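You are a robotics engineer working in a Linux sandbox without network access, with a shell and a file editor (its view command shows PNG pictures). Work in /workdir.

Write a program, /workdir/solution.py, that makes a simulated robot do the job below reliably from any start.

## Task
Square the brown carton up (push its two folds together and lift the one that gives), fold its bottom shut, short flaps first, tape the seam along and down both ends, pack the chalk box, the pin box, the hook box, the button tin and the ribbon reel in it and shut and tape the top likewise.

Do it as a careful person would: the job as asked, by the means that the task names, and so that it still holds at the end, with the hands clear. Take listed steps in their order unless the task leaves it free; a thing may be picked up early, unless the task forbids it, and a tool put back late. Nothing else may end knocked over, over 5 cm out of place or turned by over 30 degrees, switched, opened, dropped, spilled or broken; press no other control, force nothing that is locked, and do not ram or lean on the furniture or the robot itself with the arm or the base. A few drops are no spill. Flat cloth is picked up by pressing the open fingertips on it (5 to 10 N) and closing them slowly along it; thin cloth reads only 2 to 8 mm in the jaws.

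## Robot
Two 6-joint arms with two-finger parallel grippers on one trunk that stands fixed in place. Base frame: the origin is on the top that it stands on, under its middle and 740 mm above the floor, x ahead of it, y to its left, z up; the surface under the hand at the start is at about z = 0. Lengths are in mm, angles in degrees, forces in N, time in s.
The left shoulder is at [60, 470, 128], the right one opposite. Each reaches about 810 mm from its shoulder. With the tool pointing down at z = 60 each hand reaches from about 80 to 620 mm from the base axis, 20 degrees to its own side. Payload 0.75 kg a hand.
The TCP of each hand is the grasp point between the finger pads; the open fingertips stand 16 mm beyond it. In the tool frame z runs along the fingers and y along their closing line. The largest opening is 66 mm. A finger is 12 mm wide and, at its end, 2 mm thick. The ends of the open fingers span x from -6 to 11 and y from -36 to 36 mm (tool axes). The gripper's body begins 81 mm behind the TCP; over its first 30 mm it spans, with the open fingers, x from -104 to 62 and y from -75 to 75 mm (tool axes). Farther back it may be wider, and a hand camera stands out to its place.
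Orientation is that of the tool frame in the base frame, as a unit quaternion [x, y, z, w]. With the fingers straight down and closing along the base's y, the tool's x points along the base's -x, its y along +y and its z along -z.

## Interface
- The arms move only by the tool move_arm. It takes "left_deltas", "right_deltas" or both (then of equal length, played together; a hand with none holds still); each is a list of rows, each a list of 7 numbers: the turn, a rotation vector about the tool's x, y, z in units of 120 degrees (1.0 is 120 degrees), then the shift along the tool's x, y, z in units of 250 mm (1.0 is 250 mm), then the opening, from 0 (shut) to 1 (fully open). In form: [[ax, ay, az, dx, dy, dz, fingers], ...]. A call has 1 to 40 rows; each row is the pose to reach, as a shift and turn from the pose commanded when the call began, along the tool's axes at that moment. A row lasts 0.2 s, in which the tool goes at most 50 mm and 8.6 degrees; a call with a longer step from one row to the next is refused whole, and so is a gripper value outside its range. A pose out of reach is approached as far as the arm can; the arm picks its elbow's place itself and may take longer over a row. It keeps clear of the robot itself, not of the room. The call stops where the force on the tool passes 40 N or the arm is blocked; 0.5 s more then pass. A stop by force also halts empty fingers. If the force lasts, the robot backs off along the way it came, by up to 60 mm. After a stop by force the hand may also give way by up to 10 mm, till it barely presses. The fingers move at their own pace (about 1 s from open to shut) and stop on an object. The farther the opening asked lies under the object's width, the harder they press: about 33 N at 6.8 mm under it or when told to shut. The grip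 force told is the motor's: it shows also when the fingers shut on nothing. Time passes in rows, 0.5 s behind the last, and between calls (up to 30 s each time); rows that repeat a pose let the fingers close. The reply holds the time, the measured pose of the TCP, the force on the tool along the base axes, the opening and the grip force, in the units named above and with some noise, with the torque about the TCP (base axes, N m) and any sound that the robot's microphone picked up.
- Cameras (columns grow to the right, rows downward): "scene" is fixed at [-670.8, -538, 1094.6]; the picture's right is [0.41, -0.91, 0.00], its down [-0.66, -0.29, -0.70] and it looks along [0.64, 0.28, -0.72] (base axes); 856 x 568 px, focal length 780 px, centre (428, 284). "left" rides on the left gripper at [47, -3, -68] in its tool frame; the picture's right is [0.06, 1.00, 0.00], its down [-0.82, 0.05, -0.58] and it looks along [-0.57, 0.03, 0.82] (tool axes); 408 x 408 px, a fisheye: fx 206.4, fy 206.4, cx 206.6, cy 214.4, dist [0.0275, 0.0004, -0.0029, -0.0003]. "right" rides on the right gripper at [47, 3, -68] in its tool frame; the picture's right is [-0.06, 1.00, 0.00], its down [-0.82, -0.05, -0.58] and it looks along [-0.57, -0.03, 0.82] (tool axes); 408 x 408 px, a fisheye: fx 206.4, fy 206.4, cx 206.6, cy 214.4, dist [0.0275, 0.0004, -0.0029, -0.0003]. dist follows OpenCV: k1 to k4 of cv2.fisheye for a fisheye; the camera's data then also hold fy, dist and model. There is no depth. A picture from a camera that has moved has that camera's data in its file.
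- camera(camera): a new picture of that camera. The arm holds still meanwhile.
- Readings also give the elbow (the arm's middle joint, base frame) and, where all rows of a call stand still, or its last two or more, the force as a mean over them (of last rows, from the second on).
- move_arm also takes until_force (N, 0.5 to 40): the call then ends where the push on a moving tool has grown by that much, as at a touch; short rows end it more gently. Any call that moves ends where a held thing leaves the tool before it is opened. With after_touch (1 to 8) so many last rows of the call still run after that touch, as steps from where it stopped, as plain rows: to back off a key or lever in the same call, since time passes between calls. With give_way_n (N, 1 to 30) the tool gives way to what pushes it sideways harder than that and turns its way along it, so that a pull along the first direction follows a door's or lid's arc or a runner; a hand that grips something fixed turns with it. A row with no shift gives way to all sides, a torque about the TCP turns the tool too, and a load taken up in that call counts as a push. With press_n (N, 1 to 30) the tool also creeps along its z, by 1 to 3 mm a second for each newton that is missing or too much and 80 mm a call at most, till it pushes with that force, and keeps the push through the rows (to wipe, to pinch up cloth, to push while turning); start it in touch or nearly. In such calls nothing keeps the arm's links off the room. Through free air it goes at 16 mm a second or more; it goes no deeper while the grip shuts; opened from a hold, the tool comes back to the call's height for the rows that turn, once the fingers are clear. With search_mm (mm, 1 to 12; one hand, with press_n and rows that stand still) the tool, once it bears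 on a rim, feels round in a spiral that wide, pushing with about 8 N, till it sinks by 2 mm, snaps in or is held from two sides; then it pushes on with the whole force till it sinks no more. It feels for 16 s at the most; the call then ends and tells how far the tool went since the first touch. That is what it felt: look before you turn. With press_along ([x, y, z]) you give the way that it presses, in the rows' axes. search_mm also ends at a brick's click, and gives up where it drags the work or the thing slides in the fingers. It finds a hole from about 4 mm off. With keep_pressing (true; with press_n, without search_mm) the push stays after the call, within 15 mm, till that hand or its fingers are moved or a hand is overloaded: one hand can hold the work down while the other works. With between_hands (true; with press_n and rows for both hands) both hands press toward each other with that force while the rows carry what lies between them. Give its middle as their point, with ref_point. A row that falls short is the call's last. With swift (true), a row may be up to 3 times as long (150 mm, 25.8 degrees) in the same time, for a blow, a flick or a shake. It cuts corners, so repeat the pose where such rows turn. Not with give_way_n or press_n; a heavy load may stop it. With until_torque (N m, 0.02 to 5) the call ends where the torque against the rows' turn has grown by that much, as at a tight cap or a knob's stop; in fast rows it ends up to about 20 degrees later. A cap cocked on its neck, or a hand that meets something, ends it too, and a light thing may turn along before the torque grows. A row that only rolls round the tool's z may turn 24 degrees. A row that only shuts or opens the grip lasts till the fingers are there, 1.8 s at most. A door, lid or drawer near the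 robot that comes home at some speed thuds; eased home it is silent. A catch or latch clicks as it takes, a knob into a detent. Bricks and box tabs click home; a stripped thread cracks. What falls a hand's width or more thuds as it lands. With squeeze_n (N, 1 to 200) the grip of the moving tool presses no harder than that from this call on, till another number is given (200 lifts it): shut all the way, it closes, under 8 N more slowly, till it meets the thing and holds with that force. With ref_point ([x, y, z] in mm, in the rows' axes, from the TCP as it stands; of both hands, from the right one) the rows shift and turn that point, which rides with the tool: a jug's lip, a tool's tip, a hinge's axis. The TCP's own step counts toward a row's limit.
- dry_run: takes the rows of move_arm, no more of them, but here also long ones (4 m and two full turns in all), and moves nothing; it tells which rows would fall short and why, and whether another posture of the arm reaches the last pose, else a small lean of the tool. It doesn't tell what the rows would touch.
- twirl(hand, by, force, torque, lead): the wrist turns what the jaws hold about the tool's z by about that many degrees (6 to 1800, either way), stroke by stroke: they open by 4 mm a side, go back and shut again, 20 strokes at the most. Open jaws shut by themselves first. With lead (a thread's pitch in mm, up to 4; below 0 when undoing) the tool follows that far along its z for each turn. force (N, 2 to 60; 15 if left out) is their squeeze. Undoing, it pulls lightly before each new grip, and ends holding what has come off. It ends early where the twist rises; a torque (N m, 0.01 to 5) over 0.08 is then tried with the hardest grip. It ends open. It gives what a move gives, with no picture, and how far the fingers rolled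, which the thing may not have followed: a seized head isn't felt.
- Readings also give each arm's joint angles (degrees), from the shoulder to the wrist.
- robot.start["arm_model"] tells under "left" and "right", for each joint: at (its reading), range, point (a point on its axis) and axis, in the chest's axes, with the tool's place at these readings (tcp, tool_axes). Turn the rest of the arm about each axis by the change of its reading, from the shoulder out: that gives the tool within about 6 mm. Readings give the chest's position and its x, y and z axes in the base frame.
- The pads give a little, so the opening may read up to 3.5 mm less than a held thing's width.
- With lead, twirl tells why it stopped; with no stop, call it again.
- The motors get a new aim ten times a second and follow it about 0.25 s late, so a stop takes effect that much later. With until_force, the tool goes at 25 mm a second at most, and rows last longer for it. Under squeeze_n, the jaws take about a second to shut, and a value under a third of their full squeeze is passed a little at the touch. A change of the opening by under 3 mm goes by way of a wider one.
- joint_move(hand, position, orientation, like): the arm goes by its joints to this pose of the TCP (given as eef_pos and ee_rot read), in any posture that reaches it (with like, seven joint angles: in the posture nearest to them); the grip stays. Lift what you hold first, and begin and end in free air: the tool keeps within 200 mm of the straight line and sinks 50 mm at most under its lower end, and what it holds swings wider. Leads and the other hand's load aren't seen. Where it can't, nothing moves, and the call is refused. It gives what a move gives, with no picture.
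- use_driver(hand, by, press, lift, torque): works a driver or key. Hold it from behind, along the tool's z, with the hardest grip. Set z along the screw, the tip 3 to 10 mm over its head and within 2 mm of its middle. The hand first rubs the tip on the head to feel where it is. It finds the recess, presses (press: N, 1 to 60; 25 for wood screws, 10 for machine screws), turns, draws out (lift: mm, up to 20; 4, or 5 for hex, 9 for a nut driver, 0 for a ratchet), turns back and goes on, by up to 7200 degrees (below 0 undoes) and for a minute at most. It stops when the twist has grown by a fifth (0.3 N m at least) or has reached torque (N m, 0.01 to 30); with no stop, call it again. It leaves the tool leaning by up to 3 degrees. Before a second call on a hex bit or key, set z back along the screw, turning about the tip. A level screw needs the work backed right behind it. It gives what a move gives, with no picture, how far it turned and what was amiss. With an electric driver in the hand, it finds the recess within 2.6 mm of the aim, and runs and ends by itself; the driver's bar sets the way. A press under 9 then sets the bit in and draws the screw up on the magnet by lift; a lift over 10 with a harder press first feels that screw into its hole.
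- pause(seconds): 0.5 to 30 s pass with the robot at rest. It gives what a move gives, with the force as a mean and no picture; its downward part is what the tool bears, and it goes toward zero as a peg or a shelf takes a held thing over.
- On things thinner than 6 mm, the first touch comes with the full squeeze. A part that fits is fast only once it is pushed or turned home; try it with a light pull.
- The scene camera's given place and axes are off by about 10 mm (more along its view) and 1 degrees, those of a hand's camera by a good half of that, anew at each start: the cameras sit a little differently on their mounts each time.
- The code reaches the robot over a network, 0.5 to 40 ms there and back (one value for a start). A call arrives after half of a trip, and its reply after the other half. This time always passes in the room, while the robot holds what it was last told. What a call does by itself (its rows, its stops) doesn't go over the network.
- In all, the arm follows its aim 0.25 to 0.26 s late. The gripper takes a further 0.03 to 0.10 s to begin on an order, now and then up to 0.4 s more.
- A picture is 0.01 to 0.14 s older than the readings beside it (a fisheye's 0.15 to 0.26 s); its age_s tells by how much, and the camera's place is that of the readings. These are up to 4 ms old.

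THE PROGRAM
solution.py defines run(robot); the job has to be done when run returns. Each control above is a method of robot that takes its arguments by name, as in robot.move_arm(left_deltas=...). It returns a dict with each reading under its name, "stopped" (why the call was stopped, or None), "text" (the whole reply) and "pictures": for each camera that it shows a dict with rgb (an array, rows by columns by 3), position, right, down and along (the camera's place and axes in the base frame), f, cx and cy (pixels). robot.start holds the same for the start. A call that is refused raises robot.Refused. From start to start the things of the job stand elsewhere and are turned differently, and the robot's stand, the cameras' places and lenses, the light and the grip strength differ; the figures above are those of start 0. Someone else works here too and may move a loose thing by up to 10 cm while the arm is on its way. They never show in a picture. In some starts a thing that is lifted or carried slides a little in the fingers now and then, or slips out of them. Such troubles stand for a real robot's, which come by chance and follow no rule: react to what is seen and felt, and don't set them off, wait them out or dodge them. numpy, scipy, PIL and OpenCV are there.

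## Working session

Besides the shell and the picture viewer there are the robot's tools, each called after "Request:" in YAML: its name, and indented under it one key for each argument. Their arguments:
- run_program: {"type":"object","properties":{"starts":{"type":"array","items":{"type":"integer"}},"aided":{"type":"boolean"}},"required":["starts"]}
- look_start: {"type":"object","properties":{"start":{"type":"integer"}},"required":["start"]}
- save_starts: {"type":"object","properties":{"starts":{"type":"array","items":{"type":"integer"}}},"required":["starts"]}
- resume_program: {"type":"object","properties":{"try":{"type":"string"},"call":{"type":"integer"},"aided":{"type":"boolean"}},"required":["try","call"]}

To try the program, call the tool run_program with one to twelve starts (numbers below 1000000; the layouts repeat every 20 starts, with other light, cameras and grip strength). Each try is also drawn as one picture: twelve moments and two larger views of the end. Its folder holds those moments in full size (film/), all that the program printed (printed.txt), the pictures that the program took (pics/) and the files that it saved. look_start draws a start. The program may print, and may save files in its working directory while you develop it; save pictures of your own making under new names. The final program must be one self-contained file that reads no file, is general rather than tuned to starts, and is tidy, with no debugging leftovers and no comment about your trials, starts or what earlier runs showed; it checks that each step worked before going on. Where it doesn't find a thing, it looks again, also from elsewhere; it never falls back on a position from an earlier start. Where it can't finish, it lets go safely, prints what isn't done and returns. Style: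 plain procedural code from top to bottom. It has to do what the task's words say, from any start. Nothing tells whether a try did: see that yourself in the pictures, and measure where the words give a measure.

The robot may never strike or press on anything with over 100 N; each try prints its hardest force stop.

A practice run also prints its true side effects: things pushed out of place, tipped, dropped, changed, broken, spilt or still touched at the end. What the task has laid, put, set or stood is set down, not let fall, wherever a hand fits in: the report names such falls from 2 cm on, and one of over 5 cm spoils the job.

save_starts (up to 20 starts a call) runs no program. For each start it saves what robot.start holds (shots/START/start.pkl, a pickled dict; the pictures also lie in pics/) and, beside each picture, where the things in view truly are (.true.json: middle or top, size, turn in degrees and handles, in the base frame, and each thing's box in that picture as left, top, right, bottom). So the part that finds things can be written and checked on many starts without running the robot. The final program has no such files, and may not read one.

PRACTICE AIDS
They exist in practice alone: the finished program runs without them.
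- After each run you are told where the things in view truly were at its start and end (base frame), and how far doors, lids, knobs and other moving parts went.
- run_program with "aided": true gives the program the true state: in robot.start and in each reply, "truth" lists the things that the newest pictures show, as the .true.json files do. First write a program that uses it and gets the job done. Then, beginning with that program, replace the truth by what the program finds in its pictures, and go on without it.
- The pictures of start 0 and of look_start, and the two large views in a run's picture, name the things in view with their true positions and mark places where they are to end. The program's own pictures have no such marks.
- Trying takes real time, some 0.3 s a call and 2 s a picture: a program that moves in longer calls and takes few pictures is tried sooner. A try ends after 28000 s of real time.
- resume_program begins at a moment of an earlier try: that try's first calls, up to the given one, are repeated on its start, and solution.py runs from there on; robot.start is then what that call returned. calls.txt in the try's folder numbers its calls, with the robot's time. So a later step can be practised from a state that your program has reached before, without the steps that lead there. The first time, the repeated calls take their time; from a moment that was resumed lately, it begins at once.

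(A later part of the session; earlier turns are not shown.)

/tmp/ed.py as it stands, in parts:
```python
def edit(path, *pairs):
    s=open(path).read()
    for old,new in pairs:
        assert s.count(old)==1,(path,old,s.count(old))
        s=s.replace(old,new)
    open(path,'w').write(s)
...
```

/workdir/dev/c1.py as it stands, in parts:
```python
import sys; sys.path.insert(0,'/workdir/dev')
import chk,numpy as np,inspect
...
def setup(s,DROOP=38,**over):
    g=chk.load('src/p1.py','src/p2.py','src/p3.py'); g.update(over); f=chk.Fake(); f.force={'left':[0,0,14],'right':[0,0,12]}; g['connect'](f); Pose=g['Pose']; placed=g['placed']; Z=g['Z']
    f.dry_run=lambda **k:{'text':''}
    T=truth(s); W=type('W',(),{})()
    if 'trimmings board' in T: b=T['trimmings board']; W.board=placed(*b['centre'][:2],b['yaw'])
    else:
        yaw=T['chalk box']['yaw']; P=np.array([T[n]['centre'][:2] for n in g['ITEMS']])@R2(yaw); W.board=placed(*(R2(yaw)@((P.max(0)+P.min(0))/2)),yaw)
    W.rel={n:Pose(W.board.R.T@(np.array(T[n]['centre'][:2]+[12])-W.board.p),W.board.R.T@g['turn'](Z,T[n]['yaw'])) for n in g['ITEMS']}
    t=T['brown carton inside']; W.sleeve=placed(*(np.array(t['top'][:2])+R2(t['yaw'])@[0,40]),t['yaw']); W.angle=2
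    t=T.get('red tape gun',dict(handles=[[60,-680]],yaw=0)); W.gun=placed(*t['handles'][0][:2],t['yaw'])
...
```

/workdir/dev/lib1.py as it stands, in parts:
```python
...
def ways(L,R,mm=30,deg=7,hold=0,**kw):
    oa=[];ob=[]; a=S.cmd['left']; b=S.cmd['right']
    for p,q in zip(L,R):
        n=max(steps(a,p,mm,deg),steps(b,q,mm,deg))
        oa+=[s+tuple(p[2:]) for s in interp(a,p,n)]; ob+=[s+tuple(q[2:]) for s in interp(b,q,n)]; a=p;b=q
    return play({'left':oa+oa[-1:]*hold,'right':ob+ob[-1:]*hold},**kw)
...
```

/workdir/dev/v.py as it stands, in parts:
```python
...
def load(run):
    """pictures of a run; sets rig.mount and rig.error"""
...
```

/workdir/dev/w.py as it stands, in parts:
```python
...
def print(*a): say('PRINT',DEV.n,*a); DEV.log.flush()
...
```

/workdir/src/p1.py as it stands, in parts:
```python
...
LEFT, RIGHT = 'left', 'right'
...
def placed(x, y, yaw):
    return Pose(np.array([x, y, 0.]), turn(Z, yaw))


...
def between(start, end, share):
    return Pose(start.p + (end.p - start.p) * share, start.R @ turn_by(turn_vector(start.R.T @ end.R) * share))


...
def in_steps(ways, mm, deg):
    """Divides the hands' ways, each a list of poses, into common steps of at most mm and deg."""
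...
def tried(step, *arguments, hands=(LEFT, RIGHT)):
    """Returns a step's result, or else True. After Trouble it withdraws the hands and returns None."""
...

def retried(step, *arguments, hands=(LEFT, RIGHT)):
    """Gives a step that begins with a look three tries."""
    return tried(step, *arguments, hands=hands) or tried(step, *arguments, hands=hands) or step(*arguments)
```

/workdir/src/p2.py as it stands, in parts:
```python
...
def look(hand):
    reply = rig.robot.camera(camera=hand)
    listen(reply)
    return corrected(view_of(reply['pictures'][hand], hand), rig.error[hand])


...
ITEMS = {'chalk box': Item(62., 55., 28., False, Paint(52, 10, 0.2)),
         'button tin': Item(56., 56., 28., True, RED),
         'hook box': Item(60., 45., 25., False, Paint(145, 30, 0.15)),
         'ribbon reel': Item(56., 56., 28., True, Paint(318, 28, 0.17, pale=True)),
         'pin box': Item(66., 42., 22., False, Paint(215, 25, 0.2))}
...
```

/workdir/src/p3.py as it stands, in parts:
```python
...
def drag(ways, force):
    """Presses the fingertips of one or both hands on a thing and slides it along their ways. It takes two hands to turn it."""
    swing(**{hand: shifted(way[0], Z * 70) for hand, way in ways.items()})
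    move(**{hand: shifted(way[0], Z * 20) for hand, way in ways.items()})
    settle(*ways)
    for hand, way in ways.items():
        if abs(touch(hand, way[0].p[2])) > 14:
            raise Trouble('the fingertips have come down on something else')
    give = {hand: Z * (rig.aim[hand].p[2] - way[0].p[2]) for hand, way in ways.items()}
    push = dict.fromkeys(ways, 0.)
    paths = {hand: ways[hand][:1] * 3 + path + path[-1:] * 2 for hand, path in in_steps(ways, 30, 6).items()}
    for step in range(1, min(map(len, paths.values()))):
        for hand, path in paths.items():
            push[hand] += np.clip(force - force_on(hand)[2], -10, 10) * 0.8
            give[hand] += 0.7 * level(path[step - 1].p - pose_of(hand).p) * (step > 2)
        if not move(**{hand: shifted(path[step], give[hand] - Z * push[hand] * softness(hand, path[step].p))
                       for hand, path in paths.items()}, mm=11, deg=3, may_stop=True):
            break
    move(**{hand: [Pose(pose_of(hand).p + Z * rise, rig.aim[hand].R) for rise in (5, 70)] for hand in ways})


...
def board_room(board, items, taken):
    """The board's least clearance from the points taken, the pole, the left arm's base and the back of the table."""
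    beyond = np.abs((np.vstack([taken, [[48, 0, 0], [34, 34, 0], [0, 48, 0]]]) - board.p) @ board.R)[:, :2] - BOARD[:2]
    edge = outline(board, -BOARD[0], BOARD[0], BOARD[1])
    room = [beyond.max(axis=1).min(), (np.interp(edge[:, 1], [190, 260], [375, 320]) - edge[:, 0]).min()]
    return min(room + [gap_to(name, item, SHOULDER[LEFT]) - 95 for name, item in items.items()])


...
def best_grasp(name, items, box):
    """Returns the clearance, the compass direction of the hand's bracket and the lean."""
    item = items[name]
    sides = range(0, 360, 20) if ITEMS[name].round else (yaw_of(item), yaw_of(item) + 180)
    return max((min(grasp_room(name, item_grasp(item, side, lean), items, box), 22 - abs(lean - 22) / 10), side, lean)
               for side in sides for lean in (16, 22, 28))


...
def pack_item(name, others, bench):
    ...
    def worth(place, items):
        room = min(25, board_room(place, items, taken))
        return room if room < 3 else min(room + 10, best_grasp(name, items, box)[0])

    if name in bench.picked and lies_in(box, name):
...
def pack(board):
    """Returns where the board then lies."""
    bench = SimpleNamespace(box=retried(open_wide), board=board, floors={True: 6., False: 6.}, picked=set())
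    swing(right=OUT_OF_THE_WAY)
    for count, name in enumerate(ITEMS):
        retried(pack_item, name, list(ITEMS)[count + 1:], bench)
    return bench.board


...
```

```bash
cd /workdir; cat dev/ed.py; cat > dev/fix13.py <<'E'
import sys; sys.path.insert(0,'/workdir/dev')
from ed import edit
edit('src/p3.py',
("""        room = min(25, board_room(place, items, taken))
        return room if room < 3 else min(room + 10, best_grasp(name, items, box)[0])
""","""        room = 2 * board_room(place, items, taken) + 4
        return room if room < -20 else min(room, best_grasp(name, items, box)[0])
"""),
("""        retried(pack_item, name, list(ITEMS)[count + 1:], bench)
""","""        retried(pack_item, name, list(ITEMS)[count + 1:], bench, tries=7)
"""),
("""    paths = {hand: ways[hand][:1] * 3 + path + path[-1:] * 2 for hand, path in in_steps(ways, 30, 6).items()}
""","""    paths = {hand: ways[hand][:1] * 3 + [between(ways[hand][0], path[0], 0.3)] + path + path[-1:] * 2
             for hand, path in in_steps(ways, 30, 6).items()}
"""))
edit('src/p1.py',
('''def retried(step, *arguments, hands=(LEFT, RIGHT)):
    """Gives a step that begins with a look three tries."""
    return tried(step, *arguments, hands=hands) or tried(step, *arguments, hands=hands) or step(*arguments)
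''','''def retried(step, *arguments, hands=(LEFT, RIGHT), tries=3):
    """Gives several tries to a step that begins with a look."""
    for _ in range(tries - 1):
        result = tried(step, *arguments, hands=hands)
        if result:
            return result
    return step(*arguments)
'''))
E
python3 dev/fix13.py; diff -r src dev/src_v12 | head -40
cat > dev/wm.py <<'E'
import sys; sys.path.insert(0,'/workdir/dev')
import c1,numpy as np
from multiprocessing import Pool
def one(s):
    g,f,W=c1.setup(s); placed,Pose=g['placed'],g['Pose']; out=[]
    for dy in (-12,0,12):
        yaw=g['yaw_of'](W.board)+dy; box=placed(192,-14,13); names=list(g['ITEMS']); res=[]
        taken=g['outline'](box,-114,114,89)
        for k,name in enumerate(names):
            best=(-99,)
            for x,y in g['STATIONS']:
                P=placed(x,y,yaw); items={n:g['chained'](P,W.rel[n]) for n in names[k:]}
                room=g['board_room'](P,items,taken)
                if 2*room+4<=best[0]: continue
                gr=g['best_grasp'](name,items,box)[0]; w=min(2*room+4,gr)
                if w>best[0]: best=(w,room,gr,x,y)
                if w>12: break
            res.append(best)
        out.append(f'{yaw:4.0f}: '+' '.join(f'{b[0]:.0f}' if b[0]>6 else f'[{n[:3]} r{b[1]:.0f} g{b[2]:.0f} {b[3]},{b[4]}]' for n,b in zip(names,res)))
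    return f'{s:2d} '+' | '.join(out)
if __name__=='__main__':
    with Pool(2) as p:
        for r in p.imap(one,range(20)): print(r,flush=True)
E
OMP_NUM_THREADS=1 timeout 500 python3 dev/wm.py
```

```text
def edit(path, *pairs):
    s=open(path).read()
    for old,new in pairs:
        assert s.count(old)==1,(path,old,s.count(old))
        s=s.replace(old,new)
    open(path,'w').write(s)
def between(path,a,b):
    s=open(path).read(); i=s.index(a); return s[i:s.index(b,i)] if b else s[i:]
diff -r src/p1.py dev/src_v12/p1.py
413,419c413,415
< def retried(step, *arguments, hands=(LEFT, RIGHT), tries=3):
<     """Gives several tries to a step that begins with a look."""
<     for _ in range(tries - 1):
<         result = tried(step, *arguments, hands=hands)
<         if result:
<             return result
<     return step(*arguments)
---
> def retried(step, *arguments, hands=(LEFT, RIGHT)):
>     """Gives a step that begins with a look three tries."""
>     return tried(step, *arguments, hands=hands) or tried(step, *arguments, hands=hands) or step(*arguments)
diff -r src/p3.py dev/src_v12/p3.py
17,18c17
<     paths = {hand: ways[hand][:1] * 3 + [between(ways[hand][0], path[0], 0.3)] + path + path[-1:] * 2
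<              for hand, path in in_steps(ways, 30, 6).items()}
---
>     paths = {hand: ways[hand][:1] * 3 + path + path[-1:] * 2 for hand, path in in_steps(ways, 30, 6).items()}
876,877c875,876
<         room = 2 * board_room(place, items, taken) + 4
<         return room if room < -20 else min(room, best_grasp(name, items, box)[0])
---
>         room = min(25, board_room(place, items, taken))
>         return room if room < 3 else min(room + 10, best_grasp(name, items, box)[0])
909c908
<         retried(pack_item, name, list(ITEMS)[count + 1:], bench, tries=7)
---
>         retried(pack_item, name, list(ITEMS)[count + 1:], bench)
 0   84: 7 10 21 22 21 |   96: [cha r2 g2 175,270] 14 13 22 14 |  108: [cha r3 g5 205,285] 20 13 22 15
 1  158: [cha r11 g-0 130,255] 22 22 18 7 |  170: 15 22 21 17 7 |  182: 18 16 16 13 16
 2 -102: 18 15 15 18 12 |  -90: 15 16 13 15 12 |  -78: 16 20 12 17 [pin r4 g4 205,300]
 3 -114: 18 15 18 18 15 | -102: 18 15 14 18 12 |  -90: 15 16 13 15 12
 4   68: 13 7 17 22 22 |   80: 10 7 18 22 21 |   92: [cha r10 g4 205,285] 15 21 20 20
 5  167: 16 18 18 18 [pin r5 g6 160,225] |  179: 17 22 21 15 17 |  191: 21 15 21 14 22
 6   69: 11 [but r0 g11 175,240] 21 19 19 |   81: 8 [but r4 g4 175,240] 21 22 21 |   93: [cha r9 g3 190,270] 15 17 17 17
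 7 -113: 21 17 21 21 15 | -101: 21 16 14 21 12 |  -89: 18 17 13 18 13
 8  -98: 21 15 15 22 13 |  -86: 21 18 12 21 13 |  -74: 13 14 7 22 [pin r32 g3 175,300]
 9 -123: 14 19 14 14 13 | -111: 19 16 19 19 13 |  -99: 21 15 16 22 14
10  159: [cha r-1 g13 130,270] 22 22 18 7 |  171: 15 22 21 17 6 |  183: 18 20 20 13 20
11   79: 11 7 18 21 21 |   91: [cha r9 g4 205,285] 15 22 18 18 |  103: [cha r7 g3 205,285] 19 12 20 13
12 -110: 15 16 15 15 16 |  -98: 21 16 15 22 13 |  -86: 21 19 12 21 13
13 -185: 17 19 19 15 9 | -173: 13 18 21 12 22 | -161: 14 21 19 20 22
14    4: 21 22 21 22 19 |   16: 21 21 15 21 21 |   28: 22 22 21 22 21
15   75: [cha r9 g5 175,270] 7 18 22 21 |   87: [cha r0 g11 205,300] 9 22 22 21 |   99: [cha r4 g3 175,270] 13 12 22 15
16  -94: 21 16 14 22 14 |  -82: 20 19 13 22 9 |  -70: 15 16 10 22 7
17 -182: 17 22 21 14 13 | -170: 15 16 18 20 18 | -158: 14 18 20 20 22
18  166: 15 18 18 18 8 |  178: 17 22 21 14 13 |  190: 16 16 18 12 18
19   86: 14 10 21 22 21 |   98: [cha r10 g2 190,270] 13 17 22 17 |  110: [cha r0 g5 205,285] 19 13 22 15
```

```bash
cd /workdir; python3 - <<'E'
import sys; sys.path.insert(0,'/workdir/dev')
from ed import edit
edit('src/p3.py',("""        room = 2 * board_room(place, items, taken) + 4
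        return room if room < -20 else min(room, best_grasp(name, items, box)[0])
""","""        return min(2 * board_room(place, items, taken) + 4, best_grasp(name, items, box)[0])
"""))
E
cat > dev/wm2.py <<'E'
import sys,time; sys.path.insert(0,'/workdir/dev')
import c1,numpy as np
g,f,W=c1.setup(10); placed,Pose=g['placed'],g['Pose']; Z=g['Z']
box=placed(192,-14,13); board=placed(140,266,163); items={'pin box':g['shifted'](placed(70,342,170),Z*12)}
taken=g['outline'](box,-114,114,89); R=[]
for x,y in g['STATIONS']:
    P=placed(x,y,163); it=g['carried'](items,board,P); room=g['board_room'](P,it,taken); gr=g['best_grasp']('pin box',it,box)
    R.append((round(min(2*room+4,gr[0]),1),round(room,1),np.round(gr,0).tolist(),x,y))
print(*sorted(R,reverse=True)[:6],sep='\n')
t=time.time(); it={'ribbon reel':items['pin box'],'pin box':g['shifted'](placed(170,242,170),Z*12)}
for _ in range(10): g['best_grasp']('ribbon reel',it,box)
print((time.time()-t)/10*99)
E
export OMP_NUM_THREADS=1; python3 dev/wm2.py; python3 dev/c1.py 7 53 | tail -15 | cut -c1-160;  python3 dev/c1.py 10 53 | tail -15 | cut -c1-160
```

```text
(np.float64(6.5), np.float64(1.7), [7.0, 170.0, 28.0], 160, 225)
(np.float64(3.3), np.float64(1.5), [3.0, 170.0, 28.0], 145, 225)
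(np.float64(1.6), np.float64(1.7), [2.0, 170.0, 28.0], 160, 240)
(np.float64(0.4), np.float64(7.4), [0.0, 170.0, 28.0], 130, 225)
(np.float64(-1.9), np.float64(15.8), [-2.0, 170.0, 28.0], 145, 240)
(np.float64(-3.3), np.float64(1.7), [-3.0, 170.0, 28.0], 160, 255)
1.9156338930130006
pick:hook box 
place:hook box reach 17 l#354[205, -40, 205]
pick:ribbon reel 
place:ribbon reel reach -18 l#391[191, 9, 229]; q6 -8 l#392[203, 28, 237]
pick:pin box 
place:pin box reach 17 l#412[205, -40, 205]
fold_short_flaps^ pole 44 r#427[54, -53, 158]; hh 19 l#433[292, 6, 145]
bring_to_work^ 
fold_long_flaps^ leaf 10 r#463[243, -220, 89]
hold_long_flaps^ pole 10 l#479[123, -38, 95]
see_gun^ 
take_gun^ q6 9 r#491[51, -656, 299]
tape_seam^ pole 9 l#494[123, -38, 90]; hh 17 l#512[115, -9, 125]
slide_carton^ hh 18 l#554[181, 52, 70]
579 1144.9 4
pick:hook box 
place:hook box reach 17 l#370[205, -40, 205]
pick:ribbon reel 
place:ribbon reel reach -30 l#407[191, 8, 229]; q6 -12 l#408[199, 36, 230]
pick:pin box 
place:pin box reach 17 l#428[205, -40, 205]
fold_short_flaps^ pole 44 r#443[54, -53, 158]; hh 19 l#449[292, 6, 145]
bring_to_work^ 
fold_long_flaps^ leaf 10 r#480[243, -220, 89]
hold_long_flaps^ pole 10 l#495[123, -38, 95]
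see_gun^ 
take_gun^ 
tape_seam^ pole 9 l#510[123, -38, 90]; hh 17 l#528[115, -9, 125]
slide_carton^ hh 18 l#569[188, 50, 70]
598 1159.2 4
```

```bash
cd /workdir; export OMP_NUM_THREADS=1; grep -h -B1 -A3 "Setback" runs/077_start206/printed.txt | head; sed -n 1,200p dev/chk.py | cut -c1-260
```

```text
Setback: a place is out of reach.
"""kinematic stand-in with obstacle clearances. use: import chk; g=chk.load(); chk.start(g); call steps; chk.report()"""
import sys,pickle,numpy as np,runpy
sys.path.insert(0,'/workdir/dev')
from col import handpts,box,Rot,rot,unit,ik,LO,HI,shoulder,L3
from lay import truth
from scipy.spatial import cKDTree
LEAF=[(np.array(t['centre'][:2]),t['yaw']) for t in (truth(s)['carton leaflet'] for s in range(20))]
WHICH=[7,15,6,8,0]
def leaf(P,which=WHICH):
    P=P[(P[:,0]>250)&(P[:,1]<0)&(P[:,2]<320)]
    best=99
    if not len(P): return best
    for s in which:
        c,yaw=LEAF[s]; R=rot([0,0,1],yaw)[:2,:2]; q=(P[:,:2]-c)@R; z=P[:,2]
        d=np.stack([np.abs(q[:,0])-210,(np.abs(q[:,1])-96.5+0.364*z)*0.94,z-265],1)
        best=min(best,(np.linalg.norm(np.maximum(d,0),axis=1)+np.minimum(d.max(1),0)).min())
    return best
def seg(P,a,b):
    t=np.clip((P-a)@(b-a)/((b-a)@(b-a)),0,1); return np.linalg.norm(P-a-t[:,None]*(b-a),axis=1)
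def pole(P):
    return min((seg(P,np.array([8,18,85.]),np.array([-150,18,570.]))-23).min(),np.hypot(np.maximum(r-48,0),np.maximum(P[:,2]-64,0)).min(),np.hypot(np.maximum(r-33,0),np.maximum(P[:,2]-115,0)).min())
K=np.arange(0,6.28,0.8)
def tube(a,b,r):
    d=unit(b-a); e=unit(np.cross(d,[0.3,0.5,0.8])); f=np.cross(d,e)
    return (np.linspace(a,b,16)[:,None]+r*(np.outer(np.cos(K),e)+np.outer(np.sin(K),f))).reshape(-1,3)
def disc(c,r,z0,z1): return np.array([[c[0]+r*np.cos(k),c[1]+r*np.sin(k),z] for k in np.arange(0,6.28,0.2) for z in np.linspace(z0,z1,5)])
GUN=np.vstack([box((-60,70),(-12,12),(-12,12)),disc((131,26.5),53,-25,25),disc((236,-34),11.5,-27,27),box((70,225),(-30,0),(-29,29))])
import functools
hp=functools.cache(handpts)
class Fake:
    class Refused(Exception): pass
    def __init__(s):
        D=np.diag([-1.,1,-1]); s.p={'left':(np.array([395.,470,225]),D),'right':(np.array([299.,-453,230]),D)}; s.g={'left':66,'right':66}
        s.force={'left':[0,0,0],'right':[0,0,0]}; s.extra={}; s.label=''; s.W={}; s.rows=0; s.calls=0; s.q={}; s.start=s.rep(); s.obst={}; s.fine=2
    def rep(s,stopped=None):
        r=dict(stopped=stopped,text='heard: snap' if s.calls%5==0 else '',time_s=s.rows*0.2+s.calls*0.5,pictures={c:dict(right=[1,0,0],down=[0,1,0],along=[0,0,1],position=[0,0,0]) for c in('scene','left','right')})
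        for h,(p,R) in s.p.items():
            q=ik(h,p,R); q=np.zeros(6) if q is None else q
            r.update({h+'_eef_pos':list(p),h+'_ee_rot':list(Rot.from_matrix(R).as_quat()),h+'_width':s.g[h],h+'_contact_force':s.force[h],h+'_mean force':s.force[h],h+'_joint angles':list(q[:2])+[0]+list(q[2:])})
        return r
    def camera(s,camera): return s.rep()
    def pause(s,seconds): s.rows+=seconds*5; return s.rep()
    def note(s,k,v,h):
        w=s.W.setdefault(s.label,{})
        if v<w.get(k,(999,))[0]: w[k]=(v,h[0],s.calls,np.round(s.p[h][0]).astype(int).tolist())
    def check(s,moved):
        A={}
        for h,(p,R) in s.p.items():
            H=hp(round(s.g[h]))
            if h in s.extra: H=np.vstack([H,s.extra[h]])
            H=p+H@R.T; q=ik(h,p,R); sg=-1 if h=='left' else 1
            span=np.linalg.norm(p-R[:,2]*L3-shoulder(h)); A[h]=H
            if h in moved: s.note('reach',600-span,h)
            if q is None: continue
            e=shoulder(h)+rot([0,0,1],sg*q[0])@rot([0,1,0],q[1])@[60,0,300]; A[h]=np.vstack([H,tube(e,p-R[:,2]*L3,32)])
            if h not in moved: continue
            m=np.minimum(q-LO,HI-q); s.note('q%d'%(1,2,4,5,6,7)[m.argmin()],m.min(),h); s.note('sing',q[4],h)
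            if h in s.q and np.abs(q-s.q[h]).max()>60: s.note('JUMP',-np.abs(q-s.q[h]).max(),h)
            s.q[h]=q
            if h=='left': s.note('wall',104-300*np.sin(np.radians(-q[1]))*np.sin(np.radians(q[0]))-45*np.cos(np.radians(q[0])),h)
            s.note('pole',pole(A[h]),h); s.note('leaf',leaf(A[h]),h)
            b=shoulder(h); s.note('self',min(seg(H,b*[1,1,0],b).min()-70,seg(H,b,e).min()-40),h)
            for k,f in s.obst.items(): s.note(k,f(H,h),h)
        s.note('hh',cKDTree(A['left']).query(A['right'],distance_upper_bound=40)[0].min(),moved[0])
    def move_arm(s,**k):
        s.calls+=1; p0=dict(s.p); moved=[h for h in s.p if h+'_deltas' in k]; n=len(k[moved[0]+'_deltas']); assert n<=40
        if 'until_force' in k: n=max(1,int(n*0.6))
        for i in range(n):
            s.rows+=1
            for h in moved:
                r=np.array(k[h+'_deltas'][i]); p,R=p0[h]; new=(p+R@r[3:6]*250,R@Rot.from_rotvec(np.radians(r[:3]*120)).as_matrix())
                assert np.linalg.norm(new[0]-s.p[h][0])<50 and np.degrees(Rot.from_matrix(new[1].T@s.p[h][1]).magnitude())<8.6,(s.label,h,i)
                s.p[h]=new; s.g[h]=r[6]*66 if r[6] else (22 if h in s.extra else 3)
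            if i%s.fine==0 or i==n-1: s.check(moved)
        return s.rep('as much as was asked' if 'until_force' in k else None)
LIM=dict(reach=25,wall=15,pole=45,leaf=15,self=15,hh=22,sing=15)
def report(f,full=False):
    for l,w in f.W.items():
        print(l,'; '.join(f"{k} {v[0]:.0f}"+(f" {v[1]}#{v[2]}{v[3]}" if full else v[1]) for k,v in w.items() if v[0]<LIM.get(k,10)))
    f.W={}
def load(*files):
    g={}; exec(compile(''.join(open('/workdir/'+f).read() for f in files),'prog','exec'),g); return g
```

```bash
cd /workdir; export OMP_NUM_THREADS=1; cat > dev/dbg.py <<'E'
import sys; sys.path.insert(0,'/workdir/dev')
import c1,numpy as np
g,f,W=c1.setup(int(sys.argv[1]),53)
jp=g['joint_path']
def w(hand,start,goal):
    r=jp(hand,start,goal)
    if f.label.startswith(('place','pick','lies_in')) and hand=='left': print(f.calls,f.label,np.round(g['joints_for'](hand,start)),'->',np.round(g['joints_for'](hand,goal)),len(r))
    return r
g['joint_path']=w
g['run'](f)
E
python3 dev/dbg.py 7
```

```text
268 pick:chalk box [ 57.  -6.  99.  13.  96. -77.] -> [ 63.   4.  92. -11.  96. 138.] 30
280 place:chalk box [ 63.   4.  91. -11.  97. 138.] -> [74. 35. 43.  0. 97. -1.] 22
Setback: the chalk box is no longer in the hand.
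289 place:chalk box [74. 28. 52.  0. 85. -1.] -> [ 51.  -6.  83.  -0. 103.  51.] 12
292 lies_in^ [ 51.  -6.  83.  -0. 103.  51.] -> [74. 23. 60.  0. 88. -1.] 12
295 place:chalk box [ 33.  -4.  86.  11. 113. -98.] -> [ 50. -15. 130.   6.  72.  36.] 18
310 place:chalk box [ 38.  -4.  85.  13. 109. -93.] -> [ 52.  -3. 100.  -0. 108.  -0.] 13
311 place:chalk box [ 52.  -3. 100.  -0. 108.  -0.] -> [ 33.  -7. 105.   7. 106. -99.] 13
312 pick:button tin [ 33.  -7. 105.   7. 106. -99.] -> [ 66.  11.  86. -16. 106. 145.] 31
324 place:button tin [ 66.  11.  85. -16. 107. 144.] -> [ 75.  32.  48.  -2. 105. 154.] 7
Setback: the button tin is no longer in the hand.
333 place:button tin [ 78.  52.  12. -16. 141. 148.] -> [ 51.  -6.  83.  -0. 103.  51.] 15
336 lies_in^ [ 51.  -6.  83.  -0. 103.  51.] -> [74. 23. 60.  0. 88. -1.] 12
339 place:button tin [ 38.  -4.  85.  13. 109. -93.] -> [ 55.   4.  86.   0. 100.  -0.] 13
340 place:button tin [ 55.   4.  86.  -0. 100.  -0.] -> [ 35.  -6.  99.  14.  92. -99.] 13
341 pick:hook box [ 35.  -6.  99.  14.  92. -99.] -> [ 47. -12. 111.  19.  69. -61.] 6
353 place:hook box [ 47. -12. 111.  19.  70. -60.] -> [74. 35. 43.  0. 97. -1.] 8
Setback: the hook box is no longer in the hand.
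362 place:hook box [74. 22. 62.  0. 74. -1.] -> [ 51.  -6.  83.  -0. 103.  51.] 12
365 lies_in^ [ 51.  -6.  83.  -0. 103.  51.] -> [74. 23. 60.  0. 88. -1.] 12
368 place:hook box [ 38.  -4.  85.  13. 109. -93.] -> [ 70.  -3.  96.  -0. 102.  -0.] 11
369 place:hook box [ 70.  -3.  96.  -0. 102.  -0.] -> [ 50.  -7. 101.  11. 100. -83.] 11
370 pick:ribbon reel [ 50.  -7. 101.  11. 100. -83.] -> [  51.    8.   87.   11.  103. -149.] 10
382 place:ribbon reel [  51.    8.   87.   11.  104. -149.] -> [ 75.  32.  48.  -2. 105. 154.] 39
Setback: the ribbon reel is no longer in the hand.
391 place:ribbon reel [ 78.  51.  12. -12. 137. 150.] -> [ 51.  -6.  83.  -0. 103.  51.] 13
394 lies_in^ [ 51.  -6.  83.  -0. 103.  51.] -> [74. 23. 60.  0. 88. -1.] 12
397 place:ribbon reel [ 38.  -4.  85.  13. 109. -93.] -> [38. -7. 99.  0. 99.  0.] 15
398 place:ribbon reel [38. -7. 99.  0. 99.  0.] -> [  19.   -4.   98.   11.  100. -114.] 15
399 pick:pin box [  19.   -4.   98.   11.  100. -114.] -> [ 64.   8.  88. -12. 102. 145.] 32
411 place:pin box [ 64.   8.  87. -12. 103. 145.] -> [74. 35. 43.  0. 97. -1.] 23
Setback: the pin box is no longer in the hand.
420 place:pin box [74. 22. 62.  0. 74. -1.] -> [ 51.  -6.  83.  -0. 103.  51.] 12
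423 lies_in^ [ 51.  -6.  83.  -0. 103.  51.] -> [74. 23. 60.  0. 88. -1.] 12
547 place:pin box [ 47.  -3. 108.  49.  56. -80.] -> [ 60.  -6.  79.  15.  84. -10.] 9
555 place:pin box [ 74.  25.  87.  68.  20. -77.] -> [ 51.  -6.  83.  -0. 103.  51.] 26
559 place:pin box [ 38.  -4.  85.  13. 109. -93.] -> [ 58. -11. 126.   3.  68.  46.] 19
```

```bash
cd /workdir; export OMP_NUM_THREADS=1; cat > dev/ends.py <<'E'
import sys,glob,pickle,cv2,numpy as np
rows=[]
for d in sorted(glob.glob(f'runs/{sys.argv[1]}_start*')):
    P=[e for e in pickle.load(open(d+'/pics.pkl','rb')) if 'end_views' in e['label'] and e['cam']=='left']
    ims=[]
    for k,e in enumerate(P[:2]):
        im=cv2.imdecode(e['pic']['rgb'],1)[...,::-1].copy()[40:330,60:400]; im=cv2.resize(im,(300,256),interpolation=cv2.INTER_AREA)
        cv2.putText(im,d[-3:]+(' bottom',' top')[k],(4,16),0,0.55,(0,255,255),2); ims.append(im)
    ims+=[np.zeros((256,300,3),np.uint8)]*(2-len(ims)); rows.append(np.hstack(ims))
rows+=[np.zeros_like(rows[0])]*(-len(rows)%3)
cv2.imwrite(f'dev/tmp_{sys.argv[1]}_far.png',np.vstack([np.hstack(rows[i:i+3]) for i in range(0,len(rows),3)]))
E
python3 dev/ends.py 078
```

```text
(no output)
```

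View /workdir/dev/tmp_078_far.png

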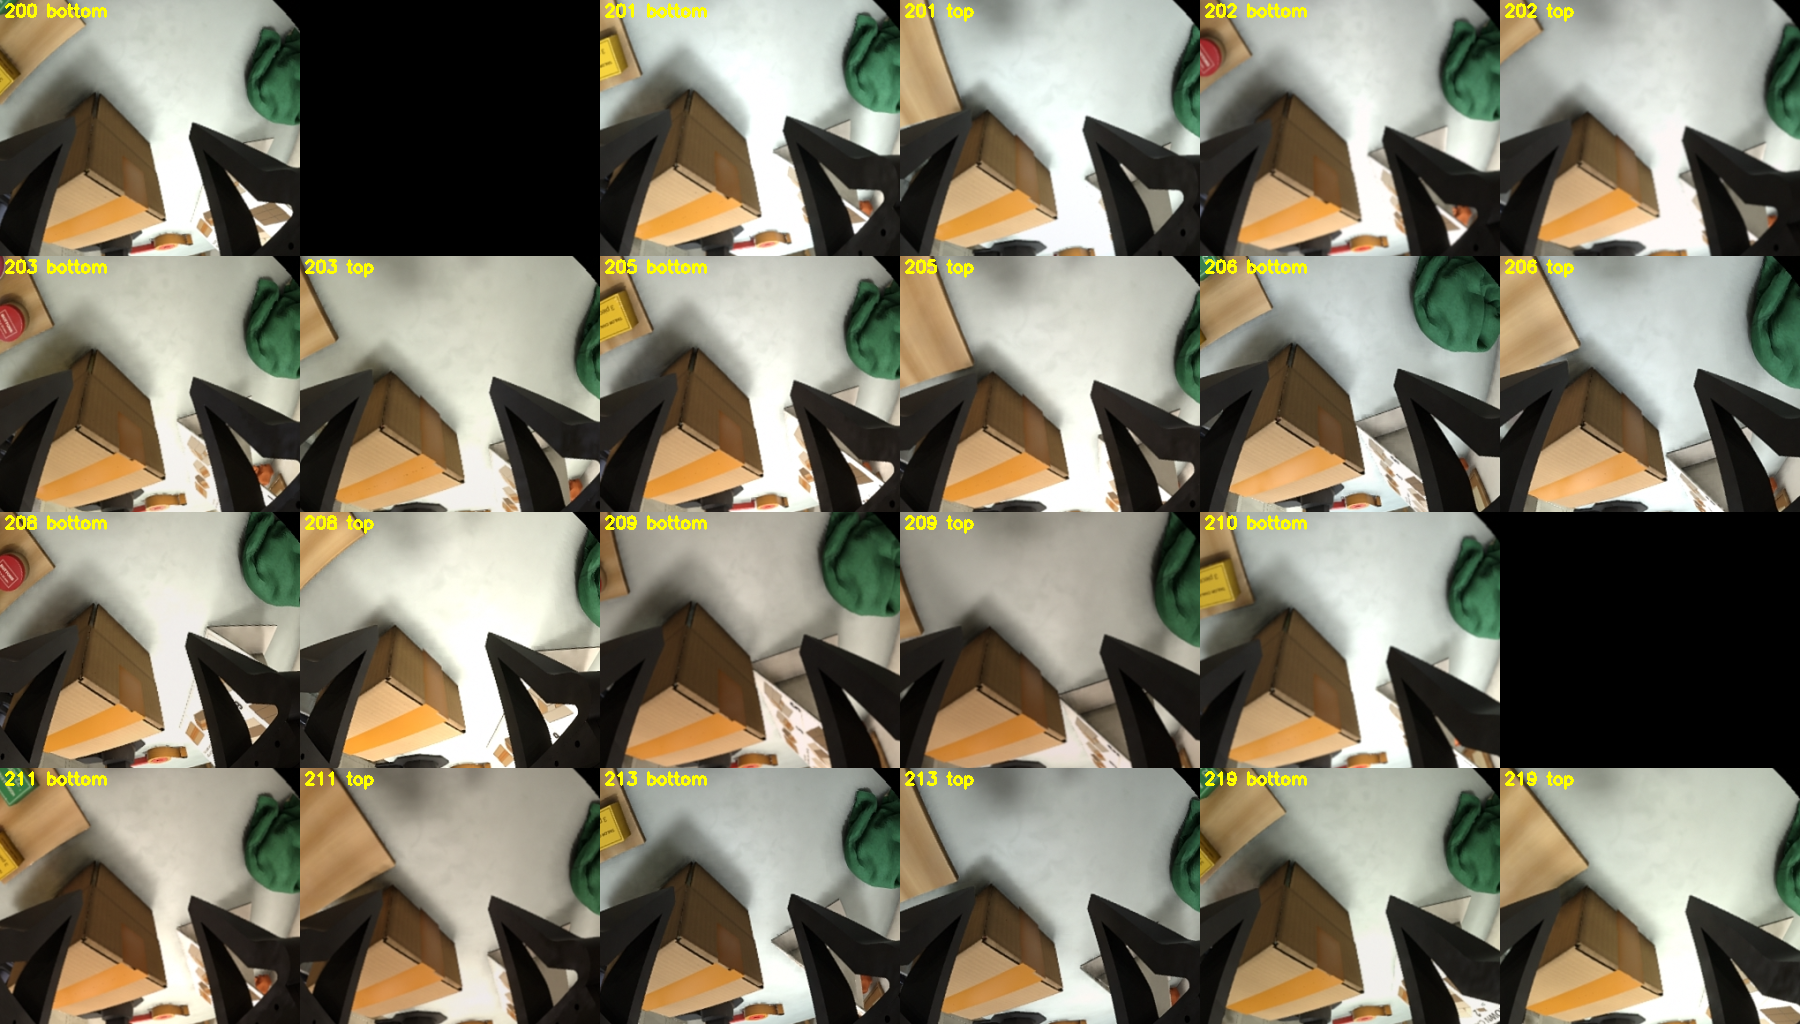

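```bash
cd /workdir; export OMP_NUM_THREADS=1; cat > dev/ends2.py <<'E'
import sys,glob,pickle,cv2,numpy as np
T=[]
for d in sorted(glob.glob(f'runs/{sys.argv[1]}_start*')):
    P=[e for e in pickle.load(open(d+'/pics.pkl','rb')) if 'end_views' in e['label'] and e['cam']=='left']
    for k,e in enumerate(P[:2]):
        im=cv2.imdecode(e['pic']['rgb'],1)[...,::-1].astype(np.float32)[150:310,140:270]
        m=np.median(im[60:100,35:70].reshape(-1,3),axis=0); im=np.clip(128+(im/m-1)*260,0,255).astype(np.uint8)
        im=cv2.resize(im,(195,240),interpolation=cv2.INTER_CUBIC); cv2.putText(im,d[-3:]+(' b',' t')[k],(4,16),0,0.55,(0,0,255),2); T.append(im)
T+=[np.zeros_like(T[0])]*(-len(T)%8)
cv2.imwrite(f'dev/tmp_{sys.argv[1]}_far2.png',np.vstack([np.hstack(T[i:i+8]) for i in range(0,len(T),8)]))
E
python3 dev/ends2.py 078
```

```text
(no output)
```

View /workdir/dev/tmp_078_far2.png

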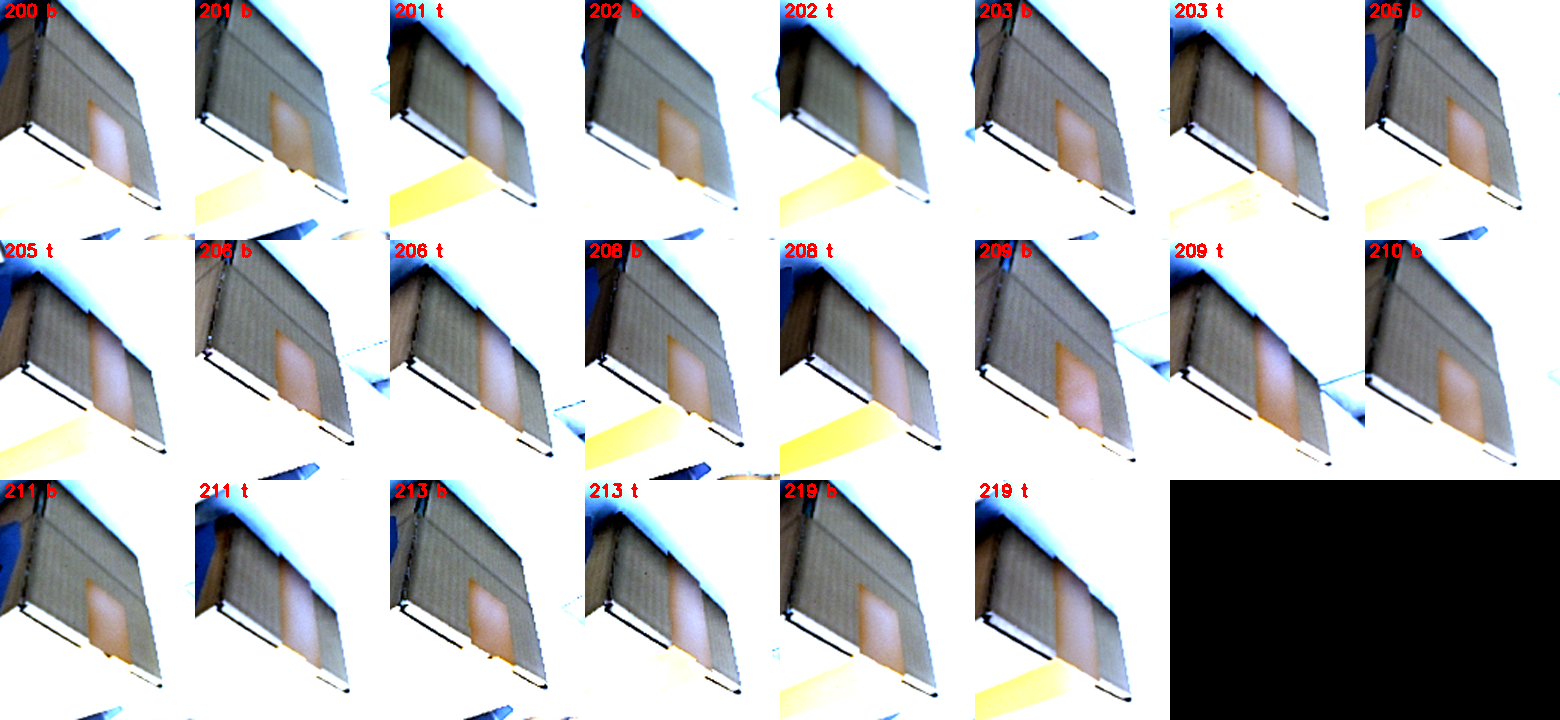

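```bash
cd /workdir; cat src/p1.py src/p2.py src/p3.py > solution.py; python3 -m py_compile solution.py && cp solution.py dev/final_v13.py && cp -r src dev/src_v13; python3 -m pyflakes solution.py 2>/dev/null | head; awk 'length>135' solution.py | wc -l; diff dev/final_v12.py solution.py; ls runs | sed 's/.*start//' | sort -n | uniq | tail -8 | tr '\n' ' '
```

```text
0
413,415c413,419
< def retried(step, *arguments, hands=(LEFT, RIGHT)):
<     """Gives a step that begins with a look three tries."""
<     return tried(step, *arguments, hands=hands) or tried(step, *arguments, hands=hands) or step(*arguments)
---
> def retried(step, *arguments, hands=(LEFT, RIGHT), tries=3):
>     """Gives several tries to a step that begins with a look."""
>     for _ in range(tries - 1):
>         result = tried(step, *arguments, hands=hands)
>         if result:
>             return result
>     return step(*arguments)
997c1001,1002
<     paths = {hand: ways[hand][:1] * 3 + path + path[-1:] * 2 for hand, path in in_steps(ways, 30, 6).items()}
---
>     paths = {hand: ways[hand][:1] * 3 + [between(ways[hand][0], path[0], 0.3)] + path + path[-1:] * 2
>              for hand, path in in_steps(ways, 30, 6).items()}
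1855,1856c1860
<         room = min(25, board_room(place, items, taken))
<         return room if room < 3 else min(room + 10, best_grasp(name, items, box)[0])
---
>         return min(2 * board_room(place, items, taken) + 4, best_grasp(name, items, box)[0])
1888c1892
<         retried(pack_item, name, list(ITEMS)[count + 1:], bench)
---
>         retried(pack_item, name, list(ITEMS)[count + 1:], bench, tries=7)
206 207 208 209 210 211 213 219 
```

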